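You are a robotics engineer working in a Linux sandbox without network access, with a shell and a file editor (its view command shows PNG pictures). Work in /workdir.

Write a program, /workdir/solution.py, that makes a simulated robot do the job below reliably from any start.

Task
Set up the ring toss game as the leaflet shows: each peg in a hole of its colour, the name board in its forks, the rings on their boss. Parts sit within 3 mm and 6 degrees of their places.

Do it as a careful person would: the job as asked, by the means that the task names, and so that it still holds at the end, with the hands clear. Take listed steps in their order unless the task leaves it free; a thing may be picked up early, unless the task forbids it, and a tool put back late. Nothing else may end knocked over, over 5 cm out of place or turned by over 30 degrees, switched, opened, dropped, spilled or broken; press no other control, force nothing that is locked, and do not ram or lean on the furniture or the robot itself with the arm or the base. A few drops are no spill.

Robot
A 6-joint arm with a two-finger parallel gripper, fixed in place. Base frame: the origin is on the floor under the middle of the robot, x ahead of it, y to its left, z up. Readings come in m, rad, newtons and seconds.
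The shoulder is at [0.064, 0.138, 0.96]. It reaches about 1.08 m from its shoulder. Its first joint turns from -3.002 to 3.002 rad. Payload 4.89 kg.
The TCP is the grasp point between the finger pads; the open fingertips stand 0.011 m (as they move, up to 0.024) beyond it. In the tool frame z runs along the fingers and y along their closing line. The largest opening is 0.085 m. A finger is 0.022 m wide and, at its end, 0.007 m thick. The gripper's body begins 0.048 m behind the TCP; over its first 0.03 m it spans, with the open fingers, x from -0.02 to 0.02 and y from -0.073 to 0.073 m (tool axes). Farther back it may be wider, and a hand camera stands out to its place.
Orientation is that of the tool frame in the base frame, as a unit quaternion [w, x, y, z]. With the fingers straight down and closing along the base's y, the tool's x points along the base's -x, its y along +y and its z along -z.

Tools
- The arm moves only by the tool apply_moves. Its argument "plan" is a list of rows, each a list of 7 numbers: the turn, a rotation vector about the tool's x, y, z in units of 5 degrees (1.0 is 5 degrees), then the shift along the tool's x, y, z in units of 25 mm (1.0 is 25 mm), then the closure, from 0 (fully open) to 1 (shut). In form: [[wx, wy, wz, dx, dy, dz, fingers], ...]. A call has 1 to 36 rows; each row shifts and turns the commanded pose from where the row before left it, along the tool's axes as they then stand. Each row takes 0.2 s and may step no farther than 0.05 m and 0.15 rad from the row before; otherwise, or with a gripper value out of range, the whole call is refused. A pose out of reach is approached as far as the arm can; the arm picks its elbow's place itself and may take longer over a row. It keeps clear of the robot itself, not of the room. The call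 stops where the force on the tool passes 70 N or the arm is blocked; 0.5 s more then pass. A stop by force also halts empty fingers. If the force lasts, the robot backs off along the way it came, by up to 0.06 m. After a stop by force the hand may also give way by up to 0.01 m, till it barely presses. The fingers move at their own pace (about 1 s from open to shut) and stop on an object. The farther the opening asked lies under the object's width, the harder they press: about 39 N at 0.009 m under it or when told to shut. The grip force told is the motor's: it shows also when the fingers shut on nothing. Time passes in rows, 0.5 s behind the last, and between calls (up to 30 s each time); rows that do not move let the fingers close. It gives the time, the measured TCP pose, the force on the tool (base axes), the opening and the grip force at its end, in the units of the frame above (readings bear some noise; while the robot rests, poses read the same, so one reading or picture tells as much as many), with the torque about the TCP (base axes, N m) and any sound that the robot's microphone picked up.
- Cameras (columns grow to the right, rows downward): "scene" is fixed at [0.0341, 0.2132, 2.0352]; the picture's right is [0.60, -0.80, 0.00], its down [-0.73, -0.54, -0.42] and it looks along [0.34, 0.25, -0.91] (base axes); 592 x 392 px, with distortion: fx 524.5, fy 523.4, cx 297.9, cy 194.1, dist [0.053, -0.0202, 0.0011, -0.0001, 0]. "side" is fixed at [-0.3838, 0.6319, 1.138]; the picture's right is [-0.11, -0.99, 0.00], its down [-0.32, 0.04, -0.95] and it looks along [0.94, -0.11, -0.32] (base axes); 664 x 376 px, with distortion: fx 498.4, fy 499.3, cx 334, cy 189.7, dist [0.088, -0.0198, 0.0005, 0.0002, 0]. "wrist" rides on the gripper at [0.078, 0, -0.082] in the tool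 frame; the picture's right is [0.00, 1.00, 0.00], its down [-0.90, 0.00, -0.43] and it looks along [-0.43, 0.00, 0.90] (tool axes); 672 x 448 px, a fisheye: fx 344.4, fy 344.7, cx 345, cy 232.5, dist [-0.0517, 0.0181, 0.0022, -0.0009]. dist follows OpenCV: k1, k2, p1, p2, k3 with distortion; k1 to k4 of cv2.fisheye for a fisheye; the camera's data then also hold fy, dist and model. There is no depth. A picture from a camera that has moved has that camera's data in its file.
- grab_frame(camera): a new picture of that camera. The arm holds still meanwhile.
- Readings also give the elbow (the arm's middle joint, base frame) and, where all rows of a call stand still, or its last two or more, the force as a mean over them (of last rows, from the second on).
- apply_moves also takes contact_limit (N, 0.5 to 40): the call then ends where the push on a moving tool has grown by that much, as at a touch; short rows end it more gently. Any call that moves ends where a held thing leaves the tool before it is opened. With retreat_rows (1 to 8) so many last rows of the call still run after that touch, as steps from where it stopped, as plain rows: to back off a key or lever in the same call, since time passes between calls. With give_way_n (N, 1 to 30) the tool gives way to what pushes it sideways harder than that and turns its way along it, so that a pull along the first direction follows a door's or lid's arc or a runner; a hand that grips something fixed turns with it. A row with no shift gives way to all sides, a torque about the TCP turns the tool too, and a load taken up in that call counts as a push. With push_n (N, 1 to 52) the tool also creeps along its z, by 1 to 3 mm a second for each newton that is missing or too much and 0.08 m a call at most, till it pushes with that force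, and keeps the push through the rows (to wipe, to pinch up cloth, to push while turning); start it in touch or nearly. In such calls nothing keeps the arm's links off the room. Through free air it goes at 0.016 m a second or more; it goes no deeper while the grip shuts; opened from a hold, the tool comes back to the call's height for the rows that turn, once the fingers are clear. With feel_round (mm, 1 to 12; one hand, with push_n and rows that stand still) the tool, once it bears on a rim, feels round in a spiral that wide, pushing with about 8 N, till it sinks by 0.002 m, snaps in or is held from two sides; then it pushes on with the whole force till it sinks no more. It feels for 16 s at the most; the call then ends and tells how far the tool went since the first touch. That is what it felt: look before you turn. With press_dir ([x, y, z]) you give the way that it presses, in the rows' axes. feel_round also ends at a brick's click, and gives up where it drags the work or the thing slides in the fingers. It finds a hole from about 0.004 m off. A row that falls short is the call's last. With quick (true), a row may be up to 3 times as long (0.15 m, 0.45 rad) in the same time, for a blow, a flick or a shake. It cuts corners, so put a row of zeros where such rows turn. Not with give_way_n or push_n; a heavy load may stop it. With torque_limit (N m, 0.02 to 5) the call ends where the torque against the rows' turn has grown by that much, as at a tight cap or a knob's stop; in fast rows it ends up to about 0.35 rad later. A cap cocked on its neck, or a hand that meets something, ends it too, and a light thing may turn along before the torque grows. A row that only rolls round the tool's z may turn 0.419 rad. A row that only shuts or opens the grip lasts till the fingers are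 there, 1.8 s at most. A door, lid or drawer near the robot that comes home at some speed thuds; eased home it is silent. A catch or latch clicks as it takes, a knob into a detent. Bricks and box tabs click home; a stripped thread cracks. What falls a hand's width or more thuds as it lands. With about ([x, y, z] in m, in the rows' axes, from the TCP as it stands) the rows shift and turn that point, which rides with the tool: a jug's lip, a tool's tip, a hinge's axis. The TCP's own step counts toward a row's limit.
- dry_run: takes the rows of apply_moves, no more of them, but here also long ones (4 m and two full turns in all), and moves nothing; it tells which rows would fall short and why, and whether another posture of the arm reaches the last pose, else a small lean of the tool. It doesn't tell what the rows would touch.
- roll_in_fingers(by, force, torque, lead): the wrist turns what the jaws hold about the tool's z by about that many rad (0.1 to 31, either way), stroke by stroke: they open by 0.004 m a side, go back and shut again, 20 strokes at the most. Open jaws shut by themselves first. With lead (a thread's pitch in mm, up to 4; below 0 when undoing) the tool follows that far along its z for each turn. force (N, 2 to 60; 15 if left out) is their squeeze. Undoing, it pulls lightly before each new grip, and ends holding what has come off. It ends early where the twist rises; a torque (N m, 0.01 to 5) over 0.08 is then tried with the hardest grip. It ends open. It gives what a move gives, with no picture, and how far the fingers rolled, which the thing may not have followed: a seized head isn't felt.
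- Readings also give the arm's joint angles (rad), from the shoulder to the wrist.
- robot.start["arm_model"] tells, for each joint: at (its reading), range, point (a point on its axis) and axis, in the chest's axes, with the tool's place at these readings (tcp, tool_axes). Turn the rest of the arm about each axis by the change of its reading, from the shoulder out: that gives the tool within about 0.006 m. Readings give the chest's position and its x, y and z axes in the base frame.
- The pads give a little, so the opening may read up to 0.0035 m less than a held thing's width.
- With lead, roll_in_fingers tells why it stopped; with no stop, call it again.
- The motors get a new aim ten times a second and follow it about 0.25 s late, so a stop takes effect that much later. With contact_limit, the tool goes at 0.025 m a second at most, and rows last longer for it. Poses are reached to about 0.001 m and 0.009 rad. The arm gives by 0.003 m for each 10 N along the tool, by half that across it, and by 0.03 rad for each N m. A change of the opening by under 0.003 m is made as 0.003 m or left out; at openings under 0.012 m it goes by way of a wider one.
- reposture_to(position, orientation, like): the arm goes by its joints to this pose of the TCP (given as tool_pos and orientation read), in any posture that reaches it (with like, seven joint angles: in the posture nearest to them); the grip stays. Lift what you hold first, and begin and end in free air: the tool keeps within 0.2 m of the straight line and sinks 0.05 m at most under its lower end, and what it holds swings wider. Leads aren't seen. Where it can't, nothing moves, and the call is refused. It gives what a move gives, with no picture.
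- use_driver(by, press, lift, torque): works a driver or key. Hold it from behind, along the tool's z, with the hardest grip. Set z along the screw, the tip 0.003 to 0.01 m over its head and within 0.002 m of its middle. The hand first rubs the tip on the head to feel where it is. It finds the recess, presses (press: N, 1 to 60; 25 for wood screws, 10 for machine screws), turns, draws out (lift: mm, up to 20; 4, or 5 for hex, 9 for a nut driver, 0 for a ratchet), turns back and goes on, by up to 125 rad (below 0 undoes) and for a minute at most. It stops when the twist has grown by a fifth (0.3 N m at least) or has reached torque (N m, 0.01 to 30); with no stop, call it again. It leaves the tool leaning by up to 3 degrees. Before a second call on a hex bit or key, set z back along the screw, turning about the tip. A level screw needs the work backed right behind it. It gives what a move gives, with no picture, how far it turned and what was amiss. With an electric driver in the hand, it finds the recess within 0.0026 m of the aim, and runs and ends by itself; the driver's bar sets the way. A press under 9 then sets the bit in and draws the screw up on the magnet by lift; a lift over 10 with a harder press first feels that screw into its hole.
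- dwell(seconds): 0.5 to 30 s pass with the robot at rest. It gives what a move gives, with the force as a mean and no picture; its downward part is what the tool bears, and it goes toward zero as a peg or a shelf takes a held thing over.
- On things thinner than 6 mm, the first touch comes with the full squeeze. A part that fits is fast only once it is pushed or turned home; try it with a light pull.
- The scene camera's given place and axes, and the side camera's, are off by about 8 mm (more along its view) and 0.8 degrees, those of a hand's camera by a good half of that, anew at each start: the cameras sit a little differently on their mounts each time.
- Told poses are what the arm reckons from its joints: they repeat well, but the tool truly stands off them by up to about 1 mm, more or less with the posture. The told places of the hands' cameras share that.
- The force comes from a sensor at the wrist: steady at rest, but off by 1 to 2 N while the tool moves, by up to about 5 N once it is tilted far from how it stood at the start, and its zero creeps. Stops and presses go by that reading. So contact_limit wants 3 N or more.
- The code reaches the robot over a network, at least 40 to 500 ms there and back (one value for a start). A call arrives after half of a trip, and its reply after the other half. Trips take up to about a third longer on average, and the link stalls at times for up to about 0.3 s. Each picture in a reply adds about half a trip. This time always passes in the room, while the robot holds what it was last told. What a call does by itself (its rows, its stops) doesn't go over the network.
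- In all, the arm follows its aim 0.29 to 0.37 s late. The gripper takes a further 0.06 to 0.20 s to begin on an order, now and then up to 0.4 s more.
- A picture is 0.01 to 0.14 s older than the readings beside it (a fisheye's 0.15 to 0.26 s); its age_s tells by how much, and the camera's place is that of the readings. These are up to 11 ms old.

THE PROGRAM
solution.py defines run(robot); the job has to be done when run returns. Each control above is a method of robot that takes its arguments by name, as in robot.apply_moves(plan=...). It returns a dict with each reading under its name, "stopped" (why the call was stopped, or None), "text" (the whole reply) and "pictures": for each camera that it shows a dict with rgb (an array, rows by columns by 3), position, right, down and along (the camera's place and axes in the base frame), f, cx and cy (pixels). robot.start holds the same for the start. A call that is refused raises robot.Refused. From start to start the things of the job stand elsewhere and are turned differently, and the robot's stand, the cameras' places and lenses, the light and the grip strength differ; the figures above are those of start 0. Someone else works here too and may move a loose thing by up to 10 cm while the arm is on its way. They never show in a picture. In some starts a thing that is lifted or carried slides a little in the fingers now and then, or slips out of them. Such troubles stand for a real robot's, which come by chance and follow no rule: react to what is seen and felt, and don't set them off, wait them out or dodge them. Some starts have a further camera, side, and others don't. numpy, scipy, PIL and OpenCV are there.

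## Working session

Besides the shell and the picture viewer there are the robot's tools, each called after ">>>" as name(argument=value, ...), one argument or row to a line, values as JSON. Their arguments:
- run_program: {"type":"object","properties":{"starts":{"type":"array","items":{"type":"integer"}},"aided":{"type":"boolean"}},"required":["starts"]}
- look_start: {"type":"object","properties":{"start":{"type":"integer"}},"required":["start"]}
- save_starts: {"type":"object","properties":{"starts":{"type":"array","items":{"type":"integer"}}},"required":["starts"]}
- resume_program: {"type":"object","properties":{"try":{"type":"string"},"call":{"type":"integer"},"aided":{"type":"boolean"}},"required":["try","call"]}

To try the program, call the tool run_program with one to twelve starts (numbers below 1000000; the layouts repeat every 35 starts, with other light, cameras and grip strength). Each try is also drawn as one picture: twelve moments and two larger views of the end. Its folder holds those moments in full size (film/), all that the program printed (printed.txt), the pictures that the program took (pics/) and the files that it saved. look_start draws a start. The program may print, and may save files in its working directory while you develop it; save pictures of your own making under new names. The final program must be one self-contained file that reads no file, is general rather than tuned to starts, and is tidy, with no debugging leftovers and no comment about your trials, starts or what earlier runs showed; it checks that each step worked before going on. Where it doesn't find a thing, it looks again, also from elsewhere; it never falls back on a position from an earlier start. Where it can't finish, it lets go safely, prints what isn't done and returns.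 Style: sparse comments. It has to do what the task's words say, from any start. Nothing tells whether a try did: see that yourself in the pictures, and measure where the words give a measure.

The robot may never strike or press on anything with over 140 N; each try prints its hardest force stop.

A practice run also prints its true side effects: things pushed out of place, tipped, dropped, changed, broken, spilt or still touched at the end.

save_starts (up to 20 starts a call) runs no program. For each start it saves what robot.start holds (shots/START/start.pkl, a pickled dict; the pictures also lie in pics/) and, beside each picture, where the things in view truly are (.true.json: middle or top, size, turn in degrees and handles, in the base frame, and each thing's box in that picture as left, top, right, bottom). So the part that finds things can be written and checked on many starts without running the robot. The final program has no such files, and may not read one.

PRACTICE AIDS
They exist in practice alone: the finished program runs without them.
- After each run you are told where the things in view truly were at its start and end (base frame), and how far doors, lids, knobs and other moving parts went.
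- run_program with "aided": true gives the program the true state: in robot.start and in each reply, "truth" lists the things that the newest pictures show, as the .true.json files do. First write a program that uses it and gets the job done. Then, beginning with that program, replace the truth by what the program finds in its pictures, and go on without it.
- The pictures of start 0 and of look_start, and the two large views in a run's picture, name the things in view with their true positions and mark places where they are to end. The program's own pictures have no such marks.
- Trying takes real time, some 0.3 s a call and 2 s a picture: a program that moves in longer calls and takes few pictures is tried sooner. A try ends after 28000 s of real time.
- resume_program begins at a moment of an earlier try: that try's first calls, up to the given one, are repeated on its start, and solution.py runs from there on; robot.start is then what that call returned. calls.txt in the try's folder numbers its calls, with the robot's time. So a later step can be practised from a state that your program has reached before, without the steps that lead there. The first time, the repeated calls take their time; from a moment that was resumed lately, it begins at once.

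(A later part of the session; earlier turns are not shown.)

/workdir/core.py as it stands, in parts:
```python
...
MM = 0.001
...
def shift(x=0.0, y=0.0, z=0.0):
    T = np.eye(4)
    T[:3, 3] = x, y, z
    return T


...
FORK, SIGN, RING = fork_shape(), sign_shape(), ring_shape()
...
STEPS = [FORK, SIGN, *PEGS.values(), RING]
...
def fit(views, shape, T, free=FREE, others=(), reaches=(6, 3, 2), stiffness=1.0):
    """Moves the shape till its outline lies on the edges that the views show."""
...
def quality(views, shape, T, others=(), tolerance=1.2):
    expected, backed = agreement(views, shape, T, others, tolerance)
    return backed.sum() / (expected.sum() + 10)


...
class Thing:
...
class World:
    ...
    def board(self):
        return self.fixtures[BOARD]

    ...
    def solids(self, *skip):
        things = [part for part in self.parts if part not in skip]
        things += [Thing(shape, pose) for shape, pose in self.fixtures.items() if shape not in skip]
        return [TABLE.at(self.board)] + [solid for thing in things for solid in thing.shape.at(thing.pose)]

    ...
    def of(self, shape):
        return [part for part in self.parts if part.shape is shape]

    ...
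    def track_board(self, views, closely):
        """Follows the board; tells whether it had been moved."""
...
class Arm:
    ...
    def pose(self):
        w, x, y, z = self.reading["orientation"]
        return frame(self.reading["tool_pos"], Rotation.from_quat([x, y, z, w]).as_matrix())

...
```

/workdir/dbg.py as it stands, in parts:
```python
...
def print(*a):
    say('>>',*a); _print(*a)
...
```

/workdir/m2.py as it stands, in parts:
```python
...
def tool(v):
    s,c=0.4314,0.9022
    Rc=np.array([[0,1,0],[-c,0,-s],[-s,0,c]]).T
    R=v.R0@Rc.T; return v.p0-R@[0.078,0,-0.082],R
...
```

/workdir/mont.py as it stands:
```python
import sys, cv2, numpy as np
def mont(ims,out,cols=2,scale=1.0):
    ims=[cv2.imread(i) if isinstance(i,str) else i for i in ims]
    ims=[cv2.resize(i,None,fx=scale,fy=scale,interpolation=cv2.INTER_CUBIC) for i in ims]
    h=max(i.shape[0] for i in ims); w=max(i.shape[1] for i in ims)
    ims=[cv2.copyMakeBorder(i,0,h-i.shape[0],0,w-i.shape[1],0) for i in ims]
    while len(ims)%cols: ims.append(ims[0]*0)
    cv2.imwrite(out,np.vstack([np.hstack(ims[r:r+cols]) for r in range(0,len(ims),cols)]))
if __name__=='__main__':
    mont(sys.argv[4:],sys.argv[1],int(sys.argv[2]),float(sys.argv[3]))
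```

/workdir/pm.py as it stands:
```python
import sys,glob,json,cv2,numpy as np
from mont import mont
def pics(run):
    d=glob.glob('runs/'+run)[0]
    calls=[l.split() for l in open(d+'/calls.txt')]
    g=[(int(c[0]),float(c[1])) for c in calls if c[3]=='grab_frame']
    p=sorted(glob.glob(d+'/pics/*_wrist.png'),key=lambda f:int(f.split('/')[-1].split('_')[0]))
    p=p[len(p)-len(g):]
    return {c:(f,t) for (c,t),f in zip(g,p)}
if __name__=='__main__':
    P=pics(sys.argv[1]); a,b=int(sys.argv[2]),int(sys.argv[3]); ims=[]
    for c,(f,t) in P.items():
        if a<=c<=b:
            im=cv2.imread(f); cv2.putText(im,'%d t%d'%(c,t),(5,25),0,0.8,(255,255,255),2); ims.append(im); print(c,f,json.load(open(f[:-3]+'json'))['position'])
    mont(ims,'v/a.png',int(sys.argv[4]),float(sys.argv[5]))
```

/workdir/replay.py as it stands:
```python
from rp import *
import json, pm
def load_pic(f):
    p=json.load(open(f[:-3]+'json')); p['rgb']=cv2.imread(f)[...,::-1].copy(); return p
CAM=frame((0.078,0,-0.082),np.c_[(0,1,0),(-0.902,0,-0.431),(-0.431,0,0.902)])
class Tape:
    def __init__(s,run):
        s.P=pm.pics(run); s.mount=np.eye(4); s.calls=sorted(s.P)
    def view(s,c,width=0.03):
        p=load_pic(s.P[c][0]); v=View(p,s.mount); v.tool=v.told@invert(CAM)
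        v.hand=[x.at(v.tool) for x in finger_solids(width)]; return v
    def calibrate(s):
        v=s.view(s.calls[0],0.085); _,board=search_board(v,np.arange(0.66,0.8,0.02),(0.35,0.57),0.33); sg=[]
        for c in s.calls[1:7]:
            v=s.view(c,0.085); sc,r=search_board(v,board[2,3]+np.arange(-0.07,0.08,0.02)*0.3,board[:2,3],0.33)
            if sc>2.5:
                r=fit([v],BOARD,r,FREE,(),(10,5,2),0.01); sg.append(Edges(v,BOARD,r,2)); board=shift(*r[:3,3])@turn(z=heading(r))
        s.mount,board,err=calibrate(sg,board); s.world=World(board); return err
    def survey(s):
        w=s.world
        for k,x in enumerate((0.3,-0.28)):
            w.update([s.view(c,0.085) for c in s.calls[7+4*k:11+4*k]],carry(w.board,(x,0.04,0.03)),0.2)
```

View /workdir/v/a.png

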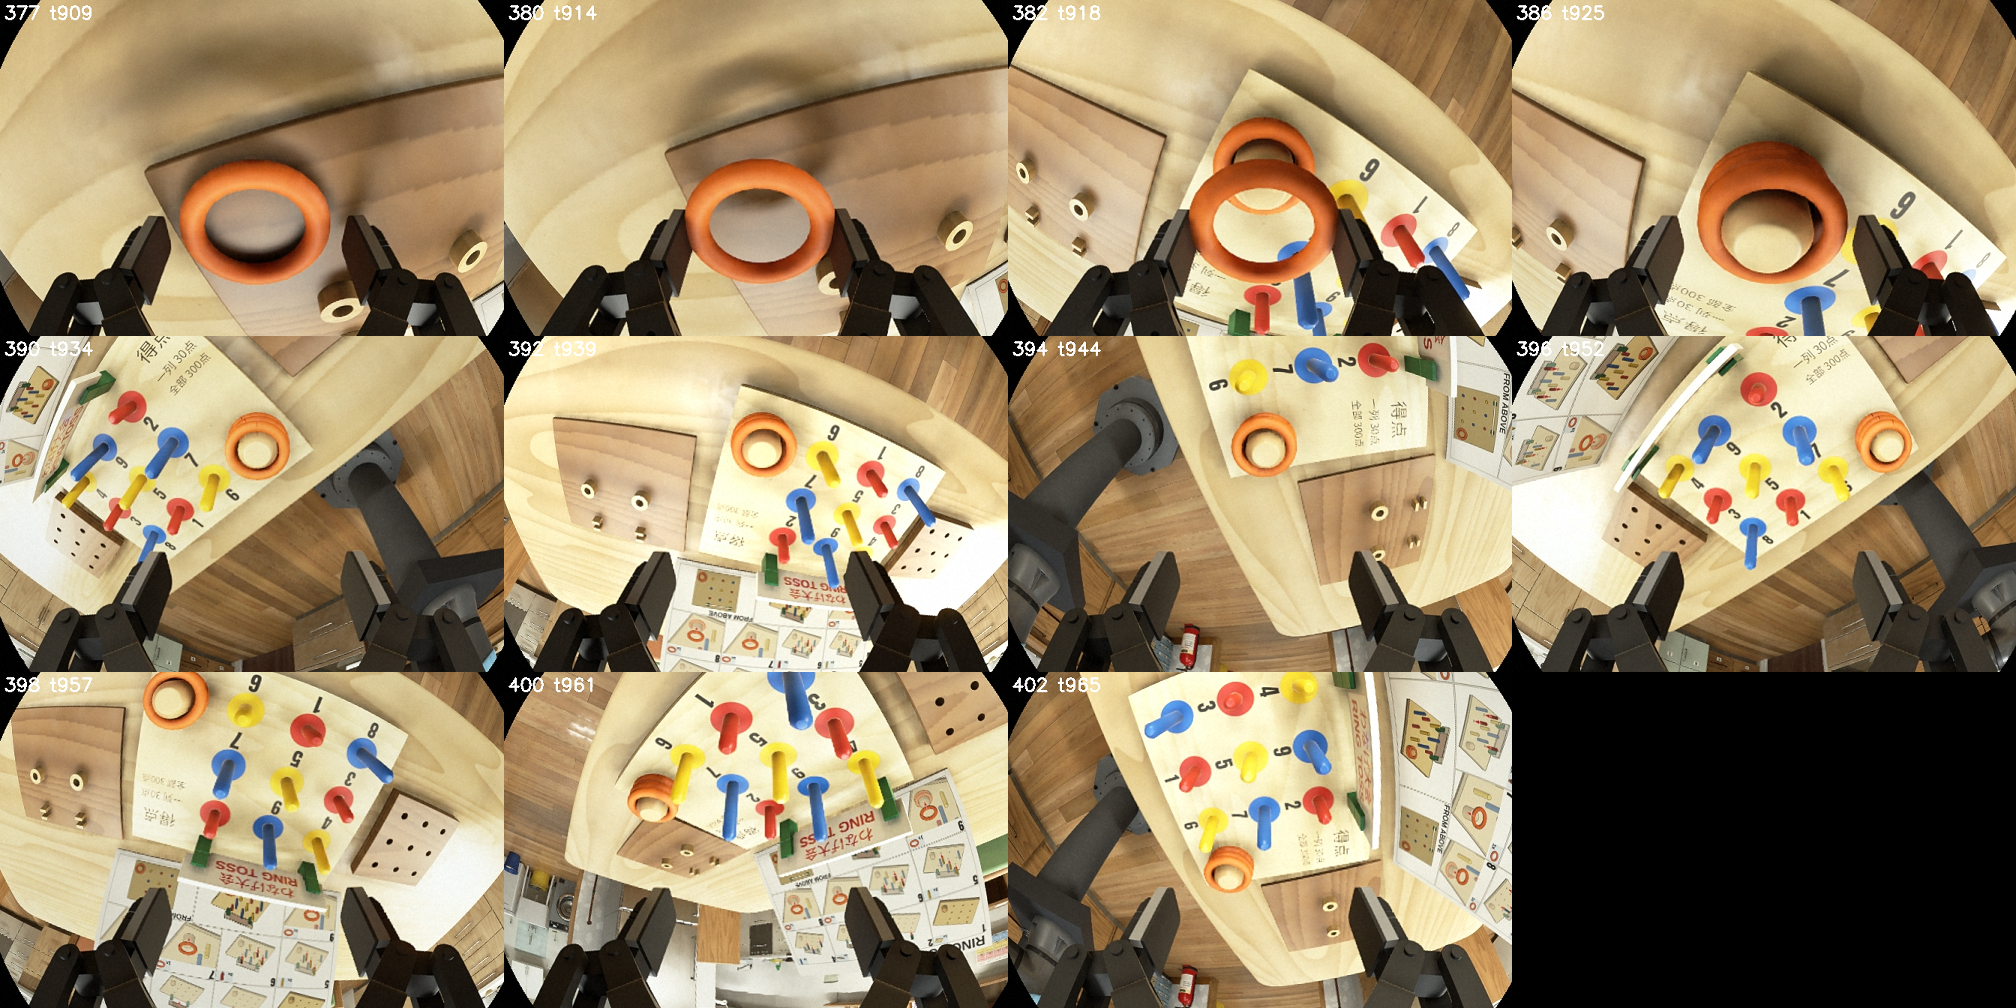

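```bash
cd /workdir && cat src/b3_fit.py; grep -n "RING" src/b1_model.py src/d_plan.py src/b5_world.py
```

```text
# ---------------------------------------------------------------- fitting outlines

def outline(view, shape, T, spacing):
    """Points on the shape's outline (own frame), their outward normals in the picture, and their colours."""
    hulls, shape = [], aspect(shape, T, view.eye)
    for _, vertices in shape.pieces:
        pixels = view.project(carry(T, vertices))
        order = cv2.convexHull(pixels.astype(np.float32), returnPoints=False)[:, 0]
        hulls.append((vertices[order], pixels[order]))
    points, normals, colours = [], [], []
    for (colour, _), (vertices, pixels) in zip(shape.pieces, hulls):
        run = np.r_[0, np.cumsum(np.linalg.norm(np.roll(pixels, -1, 0) - pixels, axis=1))]
        at = np.arange(spacing / 2, run[-1], spacing)
        i = np.searchsorted(run, at) - 1
        along = np.roll(vertices, -1, 0)[i] - vertices[i]
        p = vertices[i] + along * ((at - run[i]) / (run[i + 1] - run[i]))[:, None]
        uv = view.project(carry(T, p))
        tangent = unit(view.project(carry(T, p + 1e-4 * unit(along))) - uv)
        n = np.c_[tangent[:, 1], -tangent[:, 0]]
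        keep = np.ones(len(p), bool)
        for _, other in hulls:
            if other is not pixels and shape is not BOARD:
                side = unit(np.roll(other, -1, 0) - other)
                offset = (uv + 2 * n)[:, None] - other
                keep &= (offset[..., 0] * side[:, 1] - offset[..., 1] * side[:, 0]).max(1) > 0
        points.append(p[keep])
        normals.append(n[keep])
        colours += [colour] * keep.sum()
    return np.vstack(points), np.vstack(normals), np.array(colours)


def edge_strength(view, colour, line):
    """Along each line of half-pixel steps, how strongly the colour ends there."""
    level = view.sample(view.map("contrast", colour), line)
    paint = view.sample(view.map("paint", colour), line)
    drop = level[:, 4:-6] - level[:, 6:-4]
    within, beyond = np.maximum(paint[:, :-10], paint[:, 2:-8]), np.minimum(paint[:, 10:], paint[:, 8:-2])
    return drop, drop * (within > 0.4) * ((beyond < 0.6) | (colour not in VIVID)) * (drop > 3)


class Edges:
    """The colour edges that one view shows near a shape's outline."""

    def __init__(self, view, shape, T, reach, others=(), spacing=3.0):
        self.view = view
        points, normals, colours = outline(view, shape, T, spacing)
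        seen = view.sees(carry(T, points), others, None if shape is BOARD else shape.colour)
        points, normals, colours = points[seen], normals[seen], colours[seen]
        pixels = view.project(carry(T, points))
        steps = np.arange(-reach - 3, reach + 3.1, 0.5)
        offsets = np.full(len(points), np.nan)
        for colour in set(colours):
            rows = np.flatnonzero(colours == colour)
            drop, strength = edge_strength(view, colour, pixels[rows, None] + steps[:, None] * normals[rows, None])
            peak = (drop[:, 1:-1] >= drop[:, :-2]) & (drop[:, 1:-1] > drop[:, 2:])
            rating = strength[:, 1:-1] * peak / (1 + (steps[6:-6] / reach) ** 2)
            best, row = rating.argmax(1), np.arange(len(rows))
            a, b, c = (drop[row, best + i] for i in range(3))
            fine = 0.25 * (a - c) / np.minimum(a - 2 * b + c, -1e-6)
            offsets[rows] = np.where(rating[row, best] > 0, steps[6 + best] + fine, np.nan)
        found = np.isfinite(offsets)
        self.expected = len(points)
        self.points, self.normals, self.offsets = points[found], normals[found], offsets[found]
        self.pixels = pixels[found] + self.offsets[:, None] * self.normals

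    def misses(self, T):
        return ((self.view.project(carry(T, self.points)) - self.pixels) * self.normals).sum(1)


FREE = (0, 1, 2, 3, 4, 5)
UPRIGHT = (0, 1, 2, 5)
SLIDING = (0, 1, 5)


def nudge(T, pivot, motion):
    """T shifted and turned about a point of its own, along the base axes."""
    centre = carry(T, pivot)
    return shift(*centre + motion[:3]) @ turn(*motion[3:]) @ shift(*-centre) @ T


def solve(residuals, count, scale, damping, rounds=6):
    """Robust damped Gauss-Newton from zero."""
    x = np.zeros(count)
    for _ in range(rounds):
        r = residuals(x)
        J = np.stack([(residuals(x + 1e-5 * e) - r) / 1e-5 for e in np.eye(count)], 1)
        w = 1 / (1 + (r / scale) ** 2)
        x -= np.linalg.solve((J.T * w) @ J + np.diag(damping), (J.T * w) @ r + damping * x)
    return x


def fit(views, shape, T, free=FREE, others=(), reaches=(6, 3, 2), stiffness=1.0):
    """Moves the shape till its outline lies on the edges that the views show."""
    pivot = np.vstack([v for _, v in shape.pieces]).mean(0)
    basis = np.eye(6)[:, list(free)]
    damping = stiffness * np.array([1e5, 1e5, 1e5, 1e2, 1e2, 1e2])[list(free)]
    for reach in reaches:
        found = [e for e in (Edges(v, shape, T, reach, others) for v in views) if len(e.points) > 3]
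        if not found:
            break

        def residuals(x):
            moved = nudge(T, pivot, basis @ x)
            return np.concatenate([e.misses(moved) for e in found])

        T = nudge(T, pivot, basis @ solve(residuals, len(free), reach / 3, damping, 3))
    return T


def agreement(views, shape, T, others=(), tolerance=1.2):
    """For each view, how many outline points it should show and how well edges back them."""
    found = [Edges(v, shape, T, max(3, 1.5 * tolerance - 1), others) for v in views]
    backed = [np.exp(-0.5 * (e.offsets / tolerance) ** 2).sum() for e in found]
    return np.array([e.expected for e in found]), np.array(backed)


def quality(views, shape, T, others=(), tolerance=1.2):
    expected, backed = agreement(views, shape, T, others, tolerance)
    return backed.sum() / (expected.sum() + 10)


# ---------------------------------------------------------------- finding the board

def search_board(view, heights, around, span):
    """The board's pose that best matches the coloured discs, and about how many of them it matches."""
    cell = 5 * MM
    axis = np.arange(-span, span, cell)
    r = np.hypot(*np.mgrid[-7:8, -7:8]) * cell / MM
    disc, halo = (r > 8) & (r < 19), (r > 26) & (r < 34)
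    kernel = (disc / disc.sum() - halo / halo.sum()).astype(np.float32)
    best = (0.0, None)
    for z in heights:
        grid = np.stack(np.meshgrid(around[0] + axis, around[1] + axis, [z + BOARD_TOP]), -1)[:, :, 0]
        pixels = view.project(grid)
        maps = {c: np.pad(np.maximum(cv2.filter2D(view.sample(view.map("paint", c), pixels), -1, kernel), 0), 32)
                for c in PEGS}
        if sum(m.max() for m in maps.values()) * 3 < best[0]:
            continue
        for yaw in np.radians(np.arange(0, 360, 3)):
            cells = np.rint(carry(turn(z=yaw), [(x, y, 0) for _, x, y in HOLES]) * MM / cell).astype(int) + 32
            total = sum(maps[c][v:v + len(axis), u:u + len(axis)] for (c, _, _), (u, v, _) in zip(HOLES, cells))
            v, u = np.unravel_index(total.argmax(), total.shape)
            if total[v, u] > best[0]:
                best = (total[v, u], shift(*grid[v, u, :2], z) @ turn(z=yaw))
    return best


def calibrate(sightings, board):
    """The wrist camera's error of place and the board's pose, from the discs' edges in several views."""
    def unpack(x):
        return shift(*x[:3]) @ turn(*x[3:6]), nudge(board, np.zeros(3), np.r_[x[6:9], 0, 0, x[9]])

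    def residuals(x):
        mount, T = unpack(x)
        for edges in sightings:
            edges.view.remount(mount)
        return np.concatenate([edges.misses(T) + x[10] for edges in sightings])

    x = solve(residuals, 11, 3.0, np.r_[[1e4] * 3, [1e4] * 3, [1.0] * 5], 10)
    return (*unpack(x), np.percentile(np.abs(residuals(x)), 85))


src/b1_model.py:93:FORK, SIGN, RING = fork_shape(), sign_shape(), ring_shape()
src/b1_model.py:95:STEPS = [FORK, SIGN, *PEGS.values(), RING]
src/d_plan.py:56:    return list(ring_grasps() if shape is RING else sign_grasps() if shape is SIGN else post_grasps(shape))
src/b5_world.py:57:        return self.vacancies(shape)[:1 if shape is RING else None]
src/b5_world.py:144:            rough = itertools.chain(rough, self.due(RING) if shape is RING else ())
```

```bash
cd /workdir && export OMP_NUM_THREADS=1 && cat > t71.py <<'E'
from replay import *
import glob,os,time
runs=sorted(os.path.basename(d) for p in sys.argv[1:] for d in glob.glob('runs/'+p))
for run in runs:
    if '1046' in run: continue
    t=Tape(run); t.calibrate(); w=t.world
    vs=[t.view(c,0.085) for c in t.calls[-7:]]
    w.parts=[Thing(s,w.board@P) for s in STEPS for P in s.places]
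    w.track_board(vs[-4:],True); w.track_board(vs,True)
    top=w.of(RING)[2]
    oth=w.solids(*w.of(RING))
    T=fit(vs,RING,top.pose,(0,1),oth,(4,3,2,2))
    e=(T[:3,3]-top.pose[:3,3])*1000
    v=t.view(t.calls[-8],0.069); tool=v.tool
    old=fit([v],RING,top.pose,(0,1),oth,(12,6,2))
    t0=time.time()
    fits=[fit([v],RING,shift(x*MM,y*MM)@top.pose,(0,1),oth,(6,3,2)) for x in (-2,0,2) for y in (-2,0,2)]
    q=[quality([v],RING,F,oth) for F in fits]
    new=fits[int(np.argmax(q))]
    f=lambda F:np.round((F-top.pose)[:3,3]*1000@tool[:3,:3],1)[:2]
    print(run,'end',f(T),'old',f(old),'%.2f'%quality([v],RING,old,oth),'new',f(new),'%.2f'%max(q),'err old %.1f new %.1f'%(np.linalg.norm(f(old)-f(T)),np.linalg.norm(f(new)-f(T))),'%.1fs'%(time.time()-t0),flush=True)
E
(python t71.py '042_*' '037_*' > o1.txt &  python t71.py '028_*' '026_*' > o2.txt; wait); cat o1.txt o2.txt
```

```text
037_start1036 end [ 0.8 -0.3] old [0.5 0.1] 0.53 new [0.5 0.1] 0.52 err old 0.5 new 0.5 0.1s
037_start1037 end [-0.7 -0. ] old [-0.8  0.3] 0.47 new [-0.8  0.3] 0.47 err old 0.3 new 0.3 0.1s
037_start1038 end [-0.3  0.6] old [-0.2  0.4] 0.37 new [-0.3  0.4] 0.36 err old 0.2 new 0.2 0.1s
037_start1039 end [-0.2  0.3] old [0.1 0.5] 0.46 new [0.1 0.4] 0.46 err old 0.4 new 0.3 0.1s
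037_start1040 end [0.  0.7] old [0. 0.] 0.00 new [1.9 1. ] 0.00 err old 0.7 new 1.9 0.0s
037_start1041 end [-0.6 -0.1] old [0.3 0.2] 0.34 new [0.2 0.2] 0.36 err old 0.9 new 0.9 0.1s
037_start1042 end [ 0.5 -0.8] old [0.9 0.4] 0.41 new [0.9 0.4] 0.41 err old 1.3 new 1.3 0.1s
037_start1043 end [ 0.  -0.9] old [-0.  -0.9] 0.38 new [-0.2 -0.9] 0.38 err old 0.0 new 0.2 0.1s
037_start1044 end [-0.4  0.4] old [-0.6  1. ] 0.53 new [-0.6  1. ] 0.53 err old 0.6 new 0.6 0.1s
037_start1045 end [0.1 0.8] old [0.4 0.3] 0.30 new [0.1 0.8] 0.36 err old 0.6 new 0.0 0.1s
037_start1049 end [-0.4 -0. ] old [0.4 0.2] 0.45 new [0.4 0.2] 0.45 err old 0.8 new 0.8 0.1s
042_start1047 end [-0.2  0.6] old [-1.4  1.1] 0.48 new [-0.   0.5] 0.50 err old 1.3 new 0.2 0.1s
042_start1048 end [-0.8  0.1] old [0.  0.2] 0.39 new [-0.   0.1] 0.39 err old 0.8 new 0.8 0.1s
042_start1050 end [-0.4  0.4] old [-0.5  0.4] 0.53 new [-0.5  0.4] 0.53 err old 0.1 new 0.1 0.1s
042_start1051 end [0.7 0.5] old [0.7 0.6] 0.38 new [0.5 0.7] 0.39 err old 0.1 new 0.3 0.1s
042_start1052 end [-0.6  0.1] old [-0.4  0.1] 0.51 new [-0.3  0.1] 0.51 err old 0.2 new 0.3 0.1s
042_start1053 end [-1.4  0.1] old [-1.2  0.2] 0.38 new [-1.2  0.2] 0.38 err old 0.2 new 0.2 0.1s
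042_start1054 end [-1.2  0.1] old [-1.4  0.1] 0.49 new [-1.4  0.1] 0.49 err old 0.2 new 0.2 0.1s
042_start1055 end [-0.8  0.3] old [-1.   0.4] 0.47 new [-1.   0.4] 0.47 err old 0.2 new 0.2 0.1s
042_start1056 end [-0.7  0.2] old [-0.4 -0.2] 0.47 new [-0.4 -0.2] 0.48 err old 0.5 new 0.5 0.1s
042_start1057 end [ 0.1 -0.3] old [ 0.2 -0.3] 0.48 new [ 0.3 -0.4] 0.49 err old 0.1 new 0.2 0.1s
042_start1080 end [-0.3  0.3] old [0.2 0.8] 0.36 new [0.2 0.8] 0.36 err old 0.7 new 0.7 0.1s
042_start1081 end [-0.2  2.5] old [-0.2 -0.1] 0.27 new [0.1 2.6] 0.46 err old 2.6 new 0.3 0.1s
026_start1012 end [-0.4  0.3] old [ 1.1 -0.3] 0.27 new [ 1.1 -0.3] 0.27 err old 1.6 new 1.6 0.1s
026_start1013 end [-0.8 -0.3] old [ 3.1 -1.3] 0.21 new [ 3.5 -1.7] 0.23 err old 4.0 new 4.5 0.1s
026_start1014 end [-1.2 -0.5] old [0. 0.] 0.00 new [0.  2.8] 0.00 err old 1.3 new 3.5 0.0s
026_start1015 end [-0.7 -0.5] old [ 2.  -1.6] 0.16 new [4.4 2.2] 0.25 err old 2.9 new 5.8 0.1s
026_start1016 end [-1.2 -0.2] old [ 3.  -2.3] 0.18 new [ 1.8 -1.5] 0.22 err old 4.7 new 3.3 0.1s
026_start1017 end [-1.   0.4] old [1.5 0.1] 0.22 new [ 1.2 -1.5] 0.25 err old 2.5 new 2.9 0.1s
026_start1018 end [-0.3 -0.1] old [5.  1.5] 0.18 new [ 1.6 -2.3] 0.17 err old 5.5 new 2.9 0.1s
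026_start1019 end [-0.9 -0.3] old [ 2.4 -2.2] 0.20 new [ 1.4 -1.6] 0.22 err old 3.8 new 2.6 0.1s
026_start1020 end [-0.1  0.3] old [ 4.1 -2.8] 0.21 new [5.1 2.7] 0.23 err old 5.2 new 5.7 0.1s
026_start1021 end [-0.4 -0.1] old [ 2.3 -1.3] 0.24 new [ 2.5 -1.8] 0.25 err old 3.0 new 3.4 0.1s
026_start1022 end [-1.1  0. ] old [2.5 0.8] 0.24 new [2.3 0.3] 0.26 err old 3.7 new 3.4 0.1s
026_start1023 end [-0.6 -0.2] old [ 3.1 -0.9] 0.19 new [ 3.5 -2. ] 0.26 err old 3.8 new 4.5 0.1s
028_start1024 end [0.1 0.1] old [ 3.3 -1.9] 0.20 new [ 2.5 -1.3] 0.20 err old 3.8 new 2.8 0.1s
028_start1025 end [-0.5  0.1] old [ 1.7 -2.2] 0.22 new [ 1.3 -1.1] 0.22 err old 3.2 new 2.2 0.1s
028_start1026 end [-0.8  0. ] old [3.8 2. ] 0.19 new [2.3 1.7] 0.19 err old 5.0 new 3.5 0.1s
028_start1027 end [-1.4  2.6] old [ 1.6 -1.2] 0.21 new [ 2.  -1.7] 0.23 err old 4.8 new 5.5 0.0s
028_start1028 end [-1.   2.5] old [ 3.2 -2.3] 0.17 new [ 1.6 -1.7] 0.24 err old 6.4 new 4.9 0.1s
028_start1029 end [-1.1  0.4] old [ 1.3 -1.6] 0.24 new [ 1.2 -1.6] 0.24 err old 3.1 new 3.0 0.1s
028_start1030 end [0.6 0.9] old [ 2.6 -0.6] 0.23 new [ 2.8 -1.1] 0.25 err old 2.5 new 3.0 0.1s
028_start1031 end [-0.9 -0.1] old [ 0.7 -1.4] 0.16 new [ 0.5 -1.7] 0.17 err old 2.1 new 2.1 0.1s
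028_start1032 end [-0.7  0.3] old [ 4.4 -1.2] 0.18 new [5.3 2.5] 0.30 err old 5.3 new 6.4 0.1s
028_start1033 end [ 0.3 -0.8] old [ 1.7 -1.7] 0.24 new [ 1.6 -1.5] 0.24 err old 1.7 new 1.5 0.1s
028_start1034 end [-0.5  0.4] old [ 2.1 -1.3] 0.21 new [ 1.8 -1.1] 0.22 err old 3.1 new 2.7 0.1s
028_start1035 end [-0.9 -2.1] old [ 1.4 -1.5] 0.22 new [ 1.4 -1.6] 0.22 err old 2.4 new 2.4 0.1s
```

```bash
cd /workdir && export OMP_NUM_THREADS=1 && n=$(tail -1 runs/037_start1040/calls.txt | cut -d' ' -f1) && python pm.py 037_start1040 $((n-26)) $n 4 0.55; cat runs/037_start1040/printed.txt
```

```text
463 runs/037_start1040/pics/512_wrist.png [0.4351, 0.5266, 0.8842]
466 runs/037_start1040/pics/515_wrist.png [0.4349, 0.5264, 0.9089]
468 runs/037_start1040/pics/517_wrist.png [0.2299, 0.4889, 0.8517]
475 runs/037_start1040/pics/525_wrist.png [0.4019, 0.6065, 1.0058]
477 runs/037_start1040/pics/527_wrist.png [0.2275, 0.5048, 1.0062]
479 runs/037_start1040/pics/529_wrist.png [0.2279, 0.7072, 1.0059]
482 runs/037_start1040/pics/532_wrist.png [0.4486, 0.5914, 1.0429]
484 runs/037_start1040/pics/534_wrist.png [0.2541, 0.4786, 1.0428]
486 runs/037_start1040/pics/536_wrist.png [0.0837, 0.5916, 0.9601]
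488 runs/037_start1040/pics/538_wrist.png [0.2546, 0.7027, 1.0434]
The game is set up.
```

View /workdir/v/a.png

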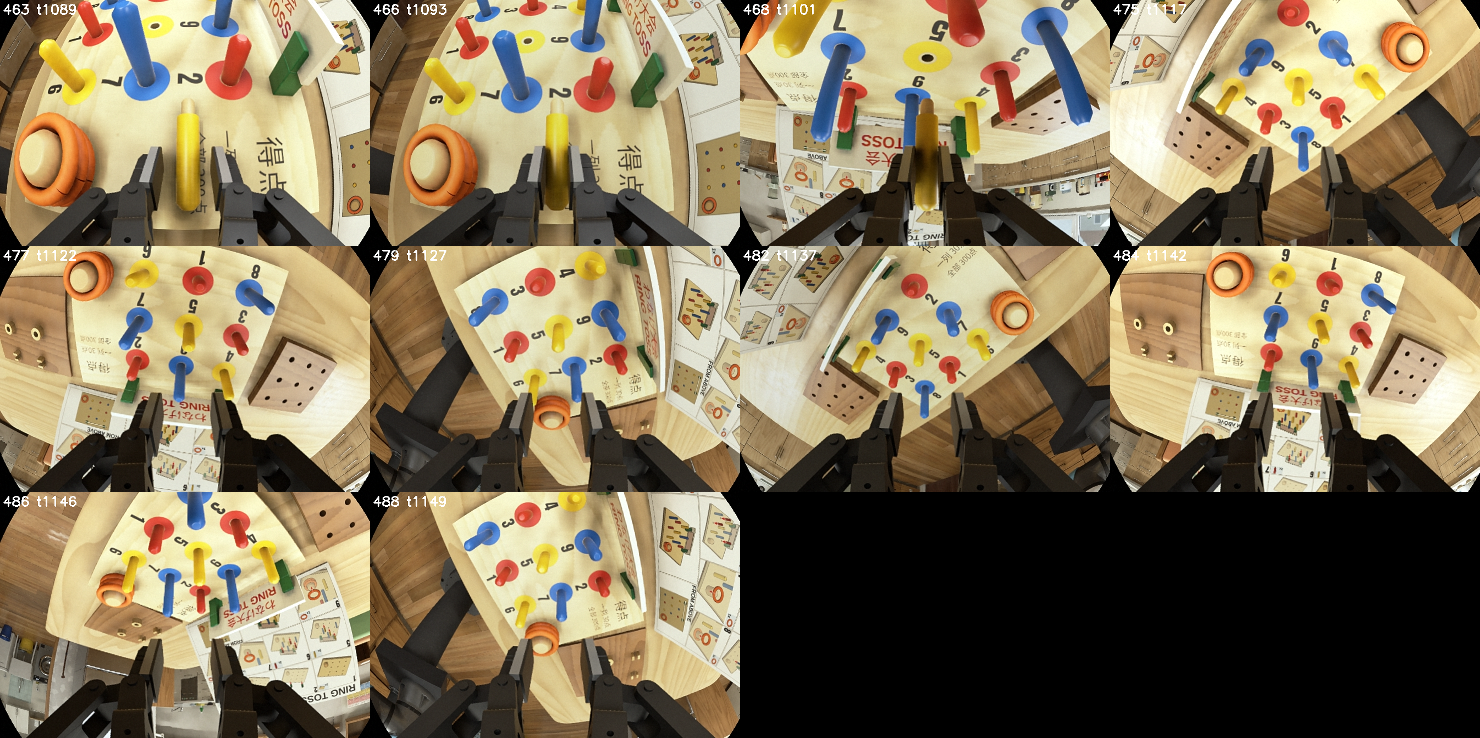

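```bash
cd /workdir && export OMP_NUM_THREADS=1 && ls runs/037_start1040/film; python pm.py 037_start1040 170 462 10 0.3 | wc -l
```

```text
00_0s.png
01_42s.png
02_99s.png
03_135s.png
04_194s.png
05_259s.png
06_368s.png
07_457s.png
08_639s.png
09_802s.png
10_1051s.png
11_1150s.png
94
```

View /workdir/v/a.png

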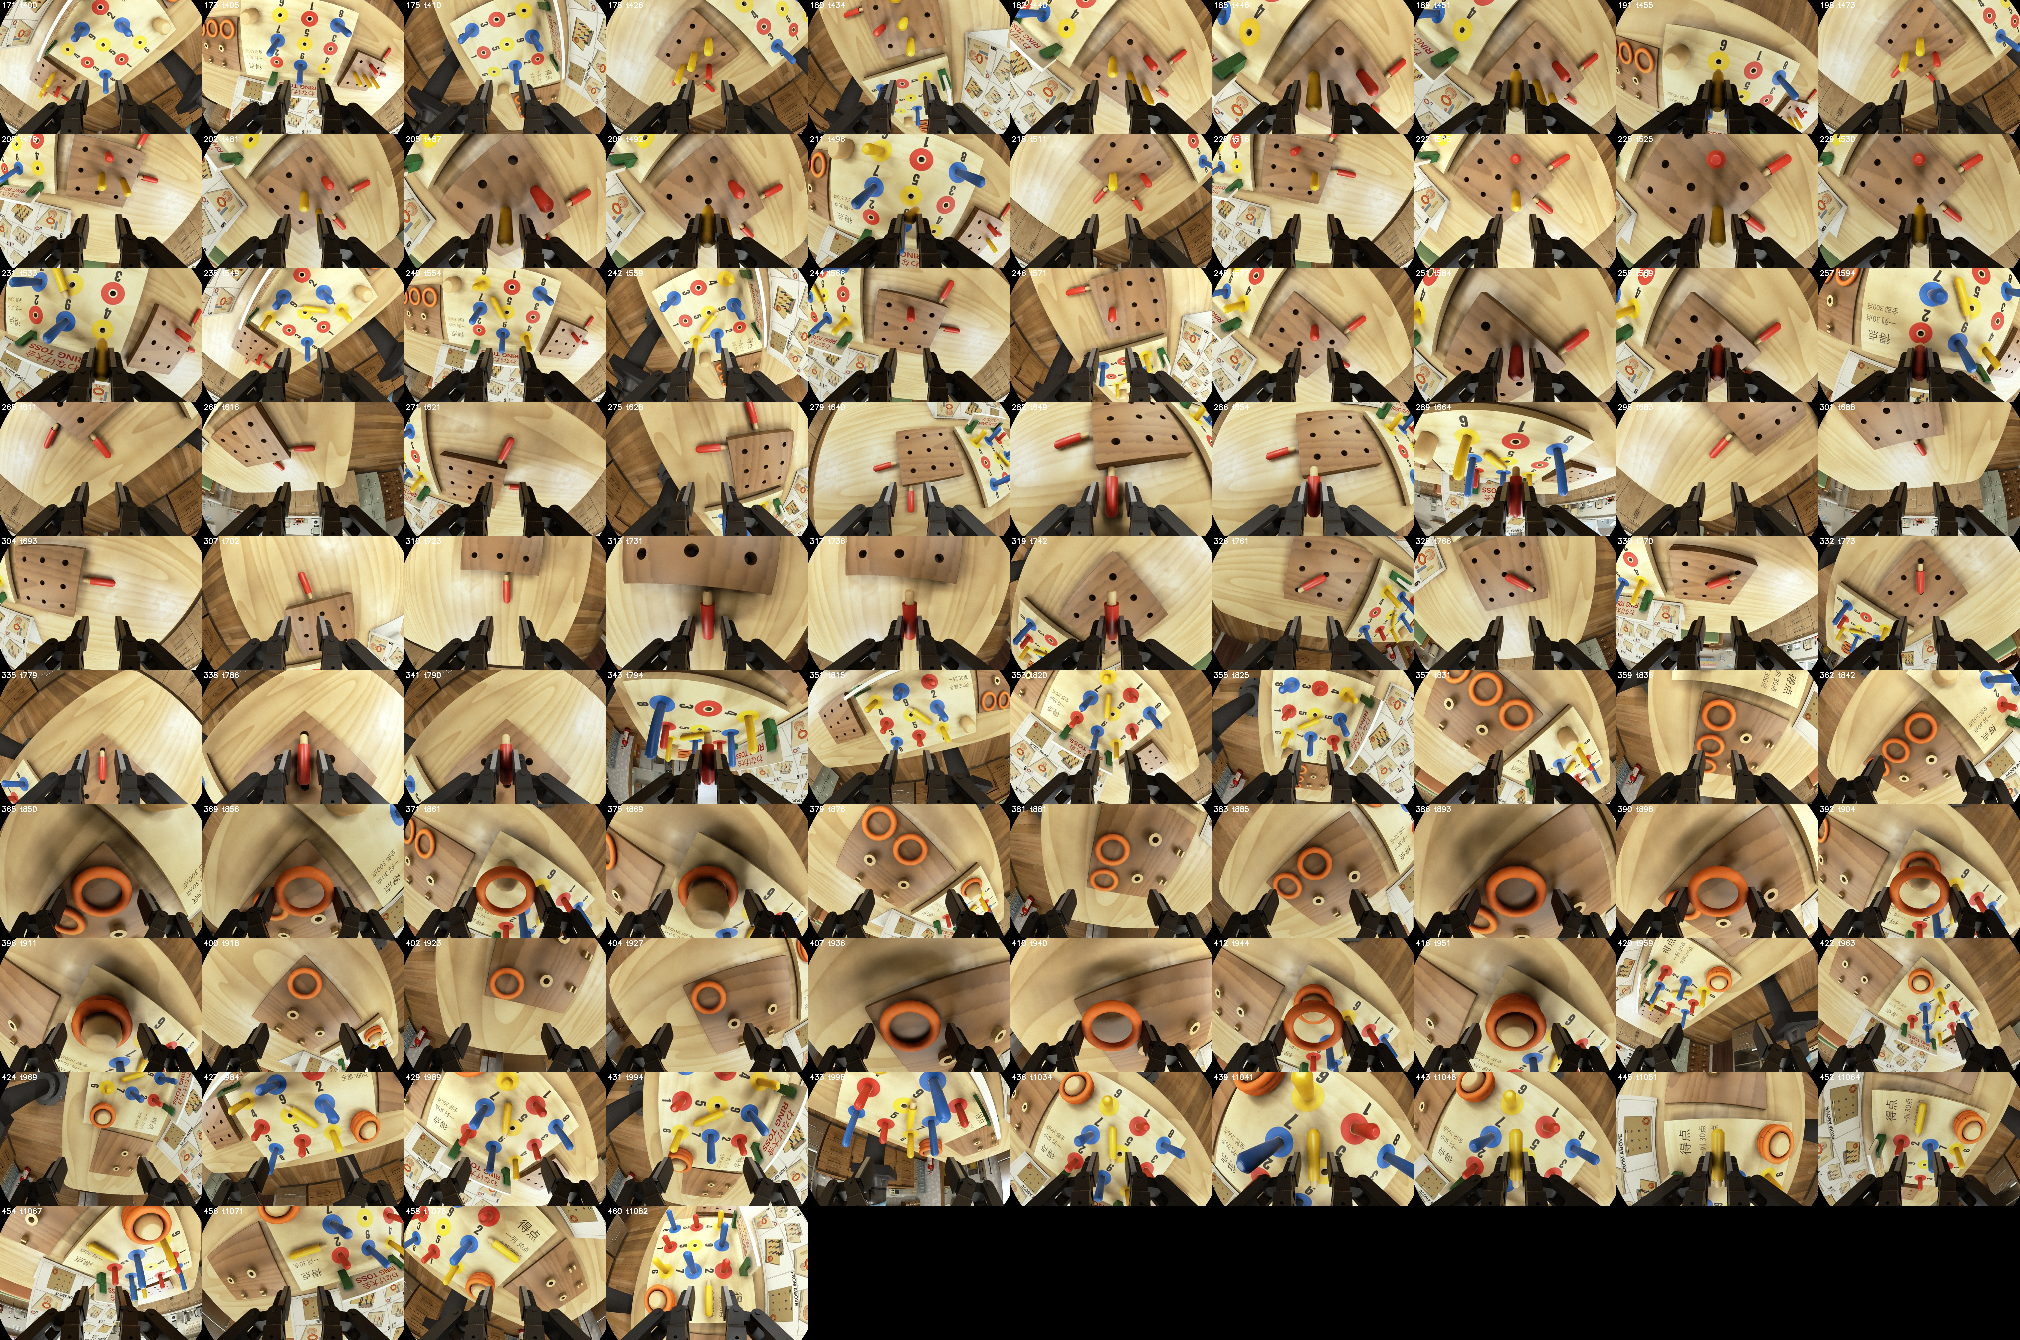

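```bash
cd /workdir && cat src/b5_world.py
```

```text
# ---------------------------------------------------------------- what is where

class Thing:
    def __init__(self, shape, pose):
        self.shape, self.pose = shape, pose

    @property
    def middle(self):
        return carry(self.pose, self.shape.solids[0].centre[:3, 3])


class World:
    def __init__(self, board):
        self.fixtures = {BOARD: board, LEAFLET: board @ BEHIND_BOARD}
        self.located = set()
        self.parts = []
        self.last_seen = board[:3, 3]

    @property
    def board(self):
        return self.fixtures[BOARD]

    @property
    def table(self):
        return self.board[2, 3]

    def solids(self, *skip):
        things = [part for part in self.parts if part not in skip]
        things += [Thing(shape, pose) for shape, pose in self.fixtures.items() if shape not in skip]
        return [TABLE.at(self.board)] + [solid for thing in things for solid in thing.shape.at(thing.pose)]

    def sits_at(self, part, place):
        error = invert(self.board @ place) @ part.pose
        turned = part.shape in (FORK, SIGN) and abs(wrap(heading(error), np.pi)) > 0.12
        return np.hypot(*error[:2, 3]) < 5 * MM and abs(error[2, 3]) < 3.5 * MM and lean(error) < 0.1 and not turned

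    def placed(self, part):
        return any(self.sits_at(part, place) for place in part.shape.places)

    def of(self, shape):
        return [part for part in self.parts if part.shape is shape]

    def missing(self):
        return sum(len(shape.places) for shape in STEPS) - len(self.parts)

    def on_board(self, part):
        return (np.abs(carry(invert(self.board), part.middle))[:2] < BOARD.solids[0].half[:2]).all()

    def vacancies(self, shape):
        return [self.board @ place for place in shape.places
                if not any(self.sits_at(part, place) for part in self.of(shape))]

    def due(self, shape):
        """The vacant places that can be filled now."""
        if shape is SIGN and self.vacancies(FORK):
            return []
        return self.vacancies(shape)[:1 if shape is RING else None]

    def blockers(self, shape, T, room=2 * MM):
        """The loose parts that are in the way of a part of this shape at this pose."""
        skin, loose = carry(T, shape.skin), [part for part in self.parts if not self.placed(part)]
        return [part for part in loose if gaps(skin, part.shape.at(part.pose)).min() < room]

    def settled(self, shape, T, others):
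        """The pose raised or lowered a little onto what is under it; None where it floats or sinks in."""
        skin = carry(T, shape.skin)
        body = skin[shape.skin[:, 2] > TENON - MM] if shape.length else skin
        if 0.01 < abs(T[2, 2]) < np.cos(0.1):
            return T if gaps(body, others).min() > -4 * MM and gaps(skin, others).min() < 4 * MM else None
        for points in (body, skin) if lean(T) < 0.1 else (skin,):
            down = np.tile(-UP, (len(points), 1))
            drops = np.min([solid.entry(points + 6 * MM * UP, down) for solid in others], 0) - 6 * MM
            drop = drops[drops > -5 * MM].min(initial=1)
            if abs(drop) < 5 * MM and np.mean(drops < -5 * MM) < 0.2:
                return lift(T, -drop)
        return None

    def move_board(self, pose):
        motion = pose @ invert(self.board)
        for part in [part for part in self.parts if self.placed(part)]:
            part.pose = motion @ part.pose
        self.fixtures[BOARD] = pose

    def track_board(self, views, closely):
        """Follows the board; tells whether it had been moved."""
        others = self.solids(BOARD) + BOARD.at(self.board)[1:3]
        expected, backed = agreement(views, BOARD, self.board, others, 2.5)
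        moved, T = backed.sum() < 0.3 * expected.sum(), self.board
        if expected.sum() < 100 or not (moved or closely):
            return False
        if moved:
            score, T = max((search_board(v, [self.table], T[:2, 3], 0.35) for v in views), key=lambda found: found[0])
            if score < 1.5:
                return False
            T, others = fit(views, BOARD, T, SLIDING, (), (12, 6), 0.01), ()
        T = fit(views, BOARD, T, SLIDING, others, (4, 2), 30)
        if quality(views, BOARD, T, others) < 0.4:
            return False
        self.move_board(T)
        return moved

    def track_fixture(self, shape, views, spot):
        others, face = self.solids(shape)[1:], shape.solids[0]

        def rating(T):
            expected, backed = agreement(views, shape, T, others, 2.5)
            yes, no = painted_share(views, carry(T, face.border(7 * MM)), shape.colour, others)
            return min((backed.sum() + 20) / (expected.sum() + 50), (yes + 2) / (yes + no + 4)), expected.sum()

        guess = self.fixtures.get(shape, shift(*spot[:2], self.table) @ turn(z=heading(self.board)))
        views = [v for v in views if face.at(guess).gap(v.eye[None])[0] < 0.4]
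        if not views or face.at(guess).gap(spot[None])[0] > 0.2:
            return
        before, evidence = rating(guess) if shape in self.located else (0, np.inf)
        if before > 0.45 or evidence < 200:
            return
        T = hunt(views, face, shape.colour, guess, (0.13, 0.13, 0, 0, 0, 0.35))
        T = fit(views, shape, T, SLIDING, others, (8, 4, 2))
        after, evidence = rating(T)
        if after > max(0.5, before + 0.15) and evidence > 200:
            self.fixtures[shape] = T
            self.located.add(shape)

    def fitted(self, views, shape, guess, others):
        """The pose near the guess that the views back, or None."""
        views = views_of(views, carry(guess, shape.core[0]))
        if len(views) < 2:
            return None
        if shape is SIGN:
            T = best_sign(views, guess, self.table, others)
            expected = distance(T, guess) < 0.06 and lean(T) < 0.8
            least = 0.36 if print_share(views, T, others) > 0.12 else 0.42 if expected else np.inf
            return T if sign_contrast(views, T) > least and backed_by(views, SIGN, T, others) else None
        T = best_variant(views, shape, guess, others)
        return self.settled(shape, T, others) if backed_by(views, shape, T, others) else None

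    def find(self, views, shape, spot):
        others, found = self.solids(), []
        if shape is SIGN:
            rough = [self.fixtures[base] @ place for base, place in ((BOARD, SIGN.places[0]), (TRAY, CLIPS))
                     if base in self.fixtures] + [shift(*spot) @ turn(z=heading(self.board))]
        else:
            rough = itertools.islice(guesses(views, shape, np.r_[spot[:2], self.table], others), 6)
            rough = itertools.chain(rough, self.due(RING) if shape is RING else ())
        for guess in rough:
            T = self.fitted(views, shape, guess, others)
            if T is not None:
                found.append((sign_contrast(views, T) if shape is SIGN else quality(views, shape, T, others), T))
                if found[-1][0] > 0.75:
                    break
        if found:
            return max(found, key=lambda entry: entry[0])[1]
        for hole in self.vacancies(shape) if shape in PEGS.values() else ():
            centre = hole[:3, 3] + TENON * UP
            near = views_of(views, centre)
            if len(near) > 1 and (T := across_disc(near, shape, centre, others)) is not None:
                return T
        return None

    def refit(self, views, part):
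        others = self.solids(part)
        expected, backed = (values.sum() for values in agreement(views, part.shape, part.pose, others))
        before = backed / (expected + 10)
        # A fork that stands on its prongs has much the same outline as one in its hole.
        bare_fork = part.shape is FORK and not any(map(self.placed, self.of(SIGN)))
        if self.placed(part) and before > 0.55 and not bare_fork:
            return
        T = self.fitted(views, part.shape, part.pose, others)
        if T is None:
            if expected > 200 and before < 0.2:
                self.forget(part)
        elif not self.placed(part) or bare_fork and T[2, 2] < 0:
            part.pose = T
        elif quality(views, part.shape, T, others) > before + 0.25:
            part.pose = T

    def forget(self, part):
        self.parts.remove(part)
        self.last_seen = part.middle

    def update(self, views, spot, radius):
        """Brings what lies round the spot in line with the views."""
        self.track_board(views, np.linalg.norm((spot - self.board[:3, 3])[:2]) < 0.12)
        for shape in (RACK, TRAY, LEAFLET):
            self.track_fixture(shape, views, spot)
        for part in list(self.parts):
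            near, core = views_of(views, part.middle), aspect(part.shape, part.pose, part.middle + UP).core
            yes, no = painted_share(near, carry(part.pose, core), part.shape.colour, self.solids(part))
            if no > yes and no >= 3 and len(near) > 1:
                self.forget(part)
        for shape in STEPS:
            while len(self.of(shape)) < len(shape.places) and (T := self.find(views, shape, spot)) is not None:
                self.parts.append(Thing(shape, T))
        for part in list(self.parts):
            if np.linalg.norm((part.middle - spot)[:2]) < radius:
                self.refit(views, part)


def views_of(views, point):
    return [v for v in views if np.linalg.norm(v.eye - point) < 0.45 and v.sees(point[None])[0]]
```

```bash
cd /workdir && export OMP_NUM_THREADS=1 && sed -n 203,221p runs/037_start1040/calls.txt; python pm.py 037_start1040 185 242 5 0.6 | wc -l; cat pm.py
```

```text
203 482.6 s apply_moves
204 487.3 s apply_moves
205 487.4 s grab_frame
206 489.0 s apply_moves
207 490.9 s apply_moves
208 492.2 s apply_moves
209 492.4 s grab_frame
210 495.9 s apply_moves
211 496.1 s grab_frame
212 497.6 s apply_moves
213 499.4 s apply_moves
214 500.5 s apply_moves
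215 501.8 s apply_moves
216 503.9 s apply_moves
217 511.3 s apply_moves
218 511.5 s grab_frame
219 516.3 s apply_moves
220 516.4 s grab_frame
221 518.8 s apply_moves
18
import sys,glob,json,cv2,numpy as np
from mont import mont
def pics(run):
    d=glob.glob('runs/'+run)[0]
    calls=[l.split() for l in open(d+'/calls.txt')]
    g=[(int(c[0]),float(c[1])) for c in calls if c[3]=='grab_frame']
    p=sorted(glob.glob(d+'/pics/*_wrist.png'),key=lambda f:int(f.split('/')[-1].split('_')[0]))
    p=p[len(p)-len(g):]
    return {c:(f,t) for (c,t),f in zip(g,p)}
if __name__=='__main__':
    P=pics(sys.argv[1]); a,b=int(sys.argv[2]),int(sys.argv[3]); ims=[]
    for c,(f,t) in P.items():
        if a<=c<=b:
            im=cv2.imread(f); cv2.putText(im,'%d t%d'%(c,t),(5,25),0,0.8,(255,255,255),2); ims.append(im); print(c,f,json.load(open(f[:-3]+'json'))['position'])
    mont(ims,'v/a.png',int(sys.argv[4]),float(sys.argv[5]))
```

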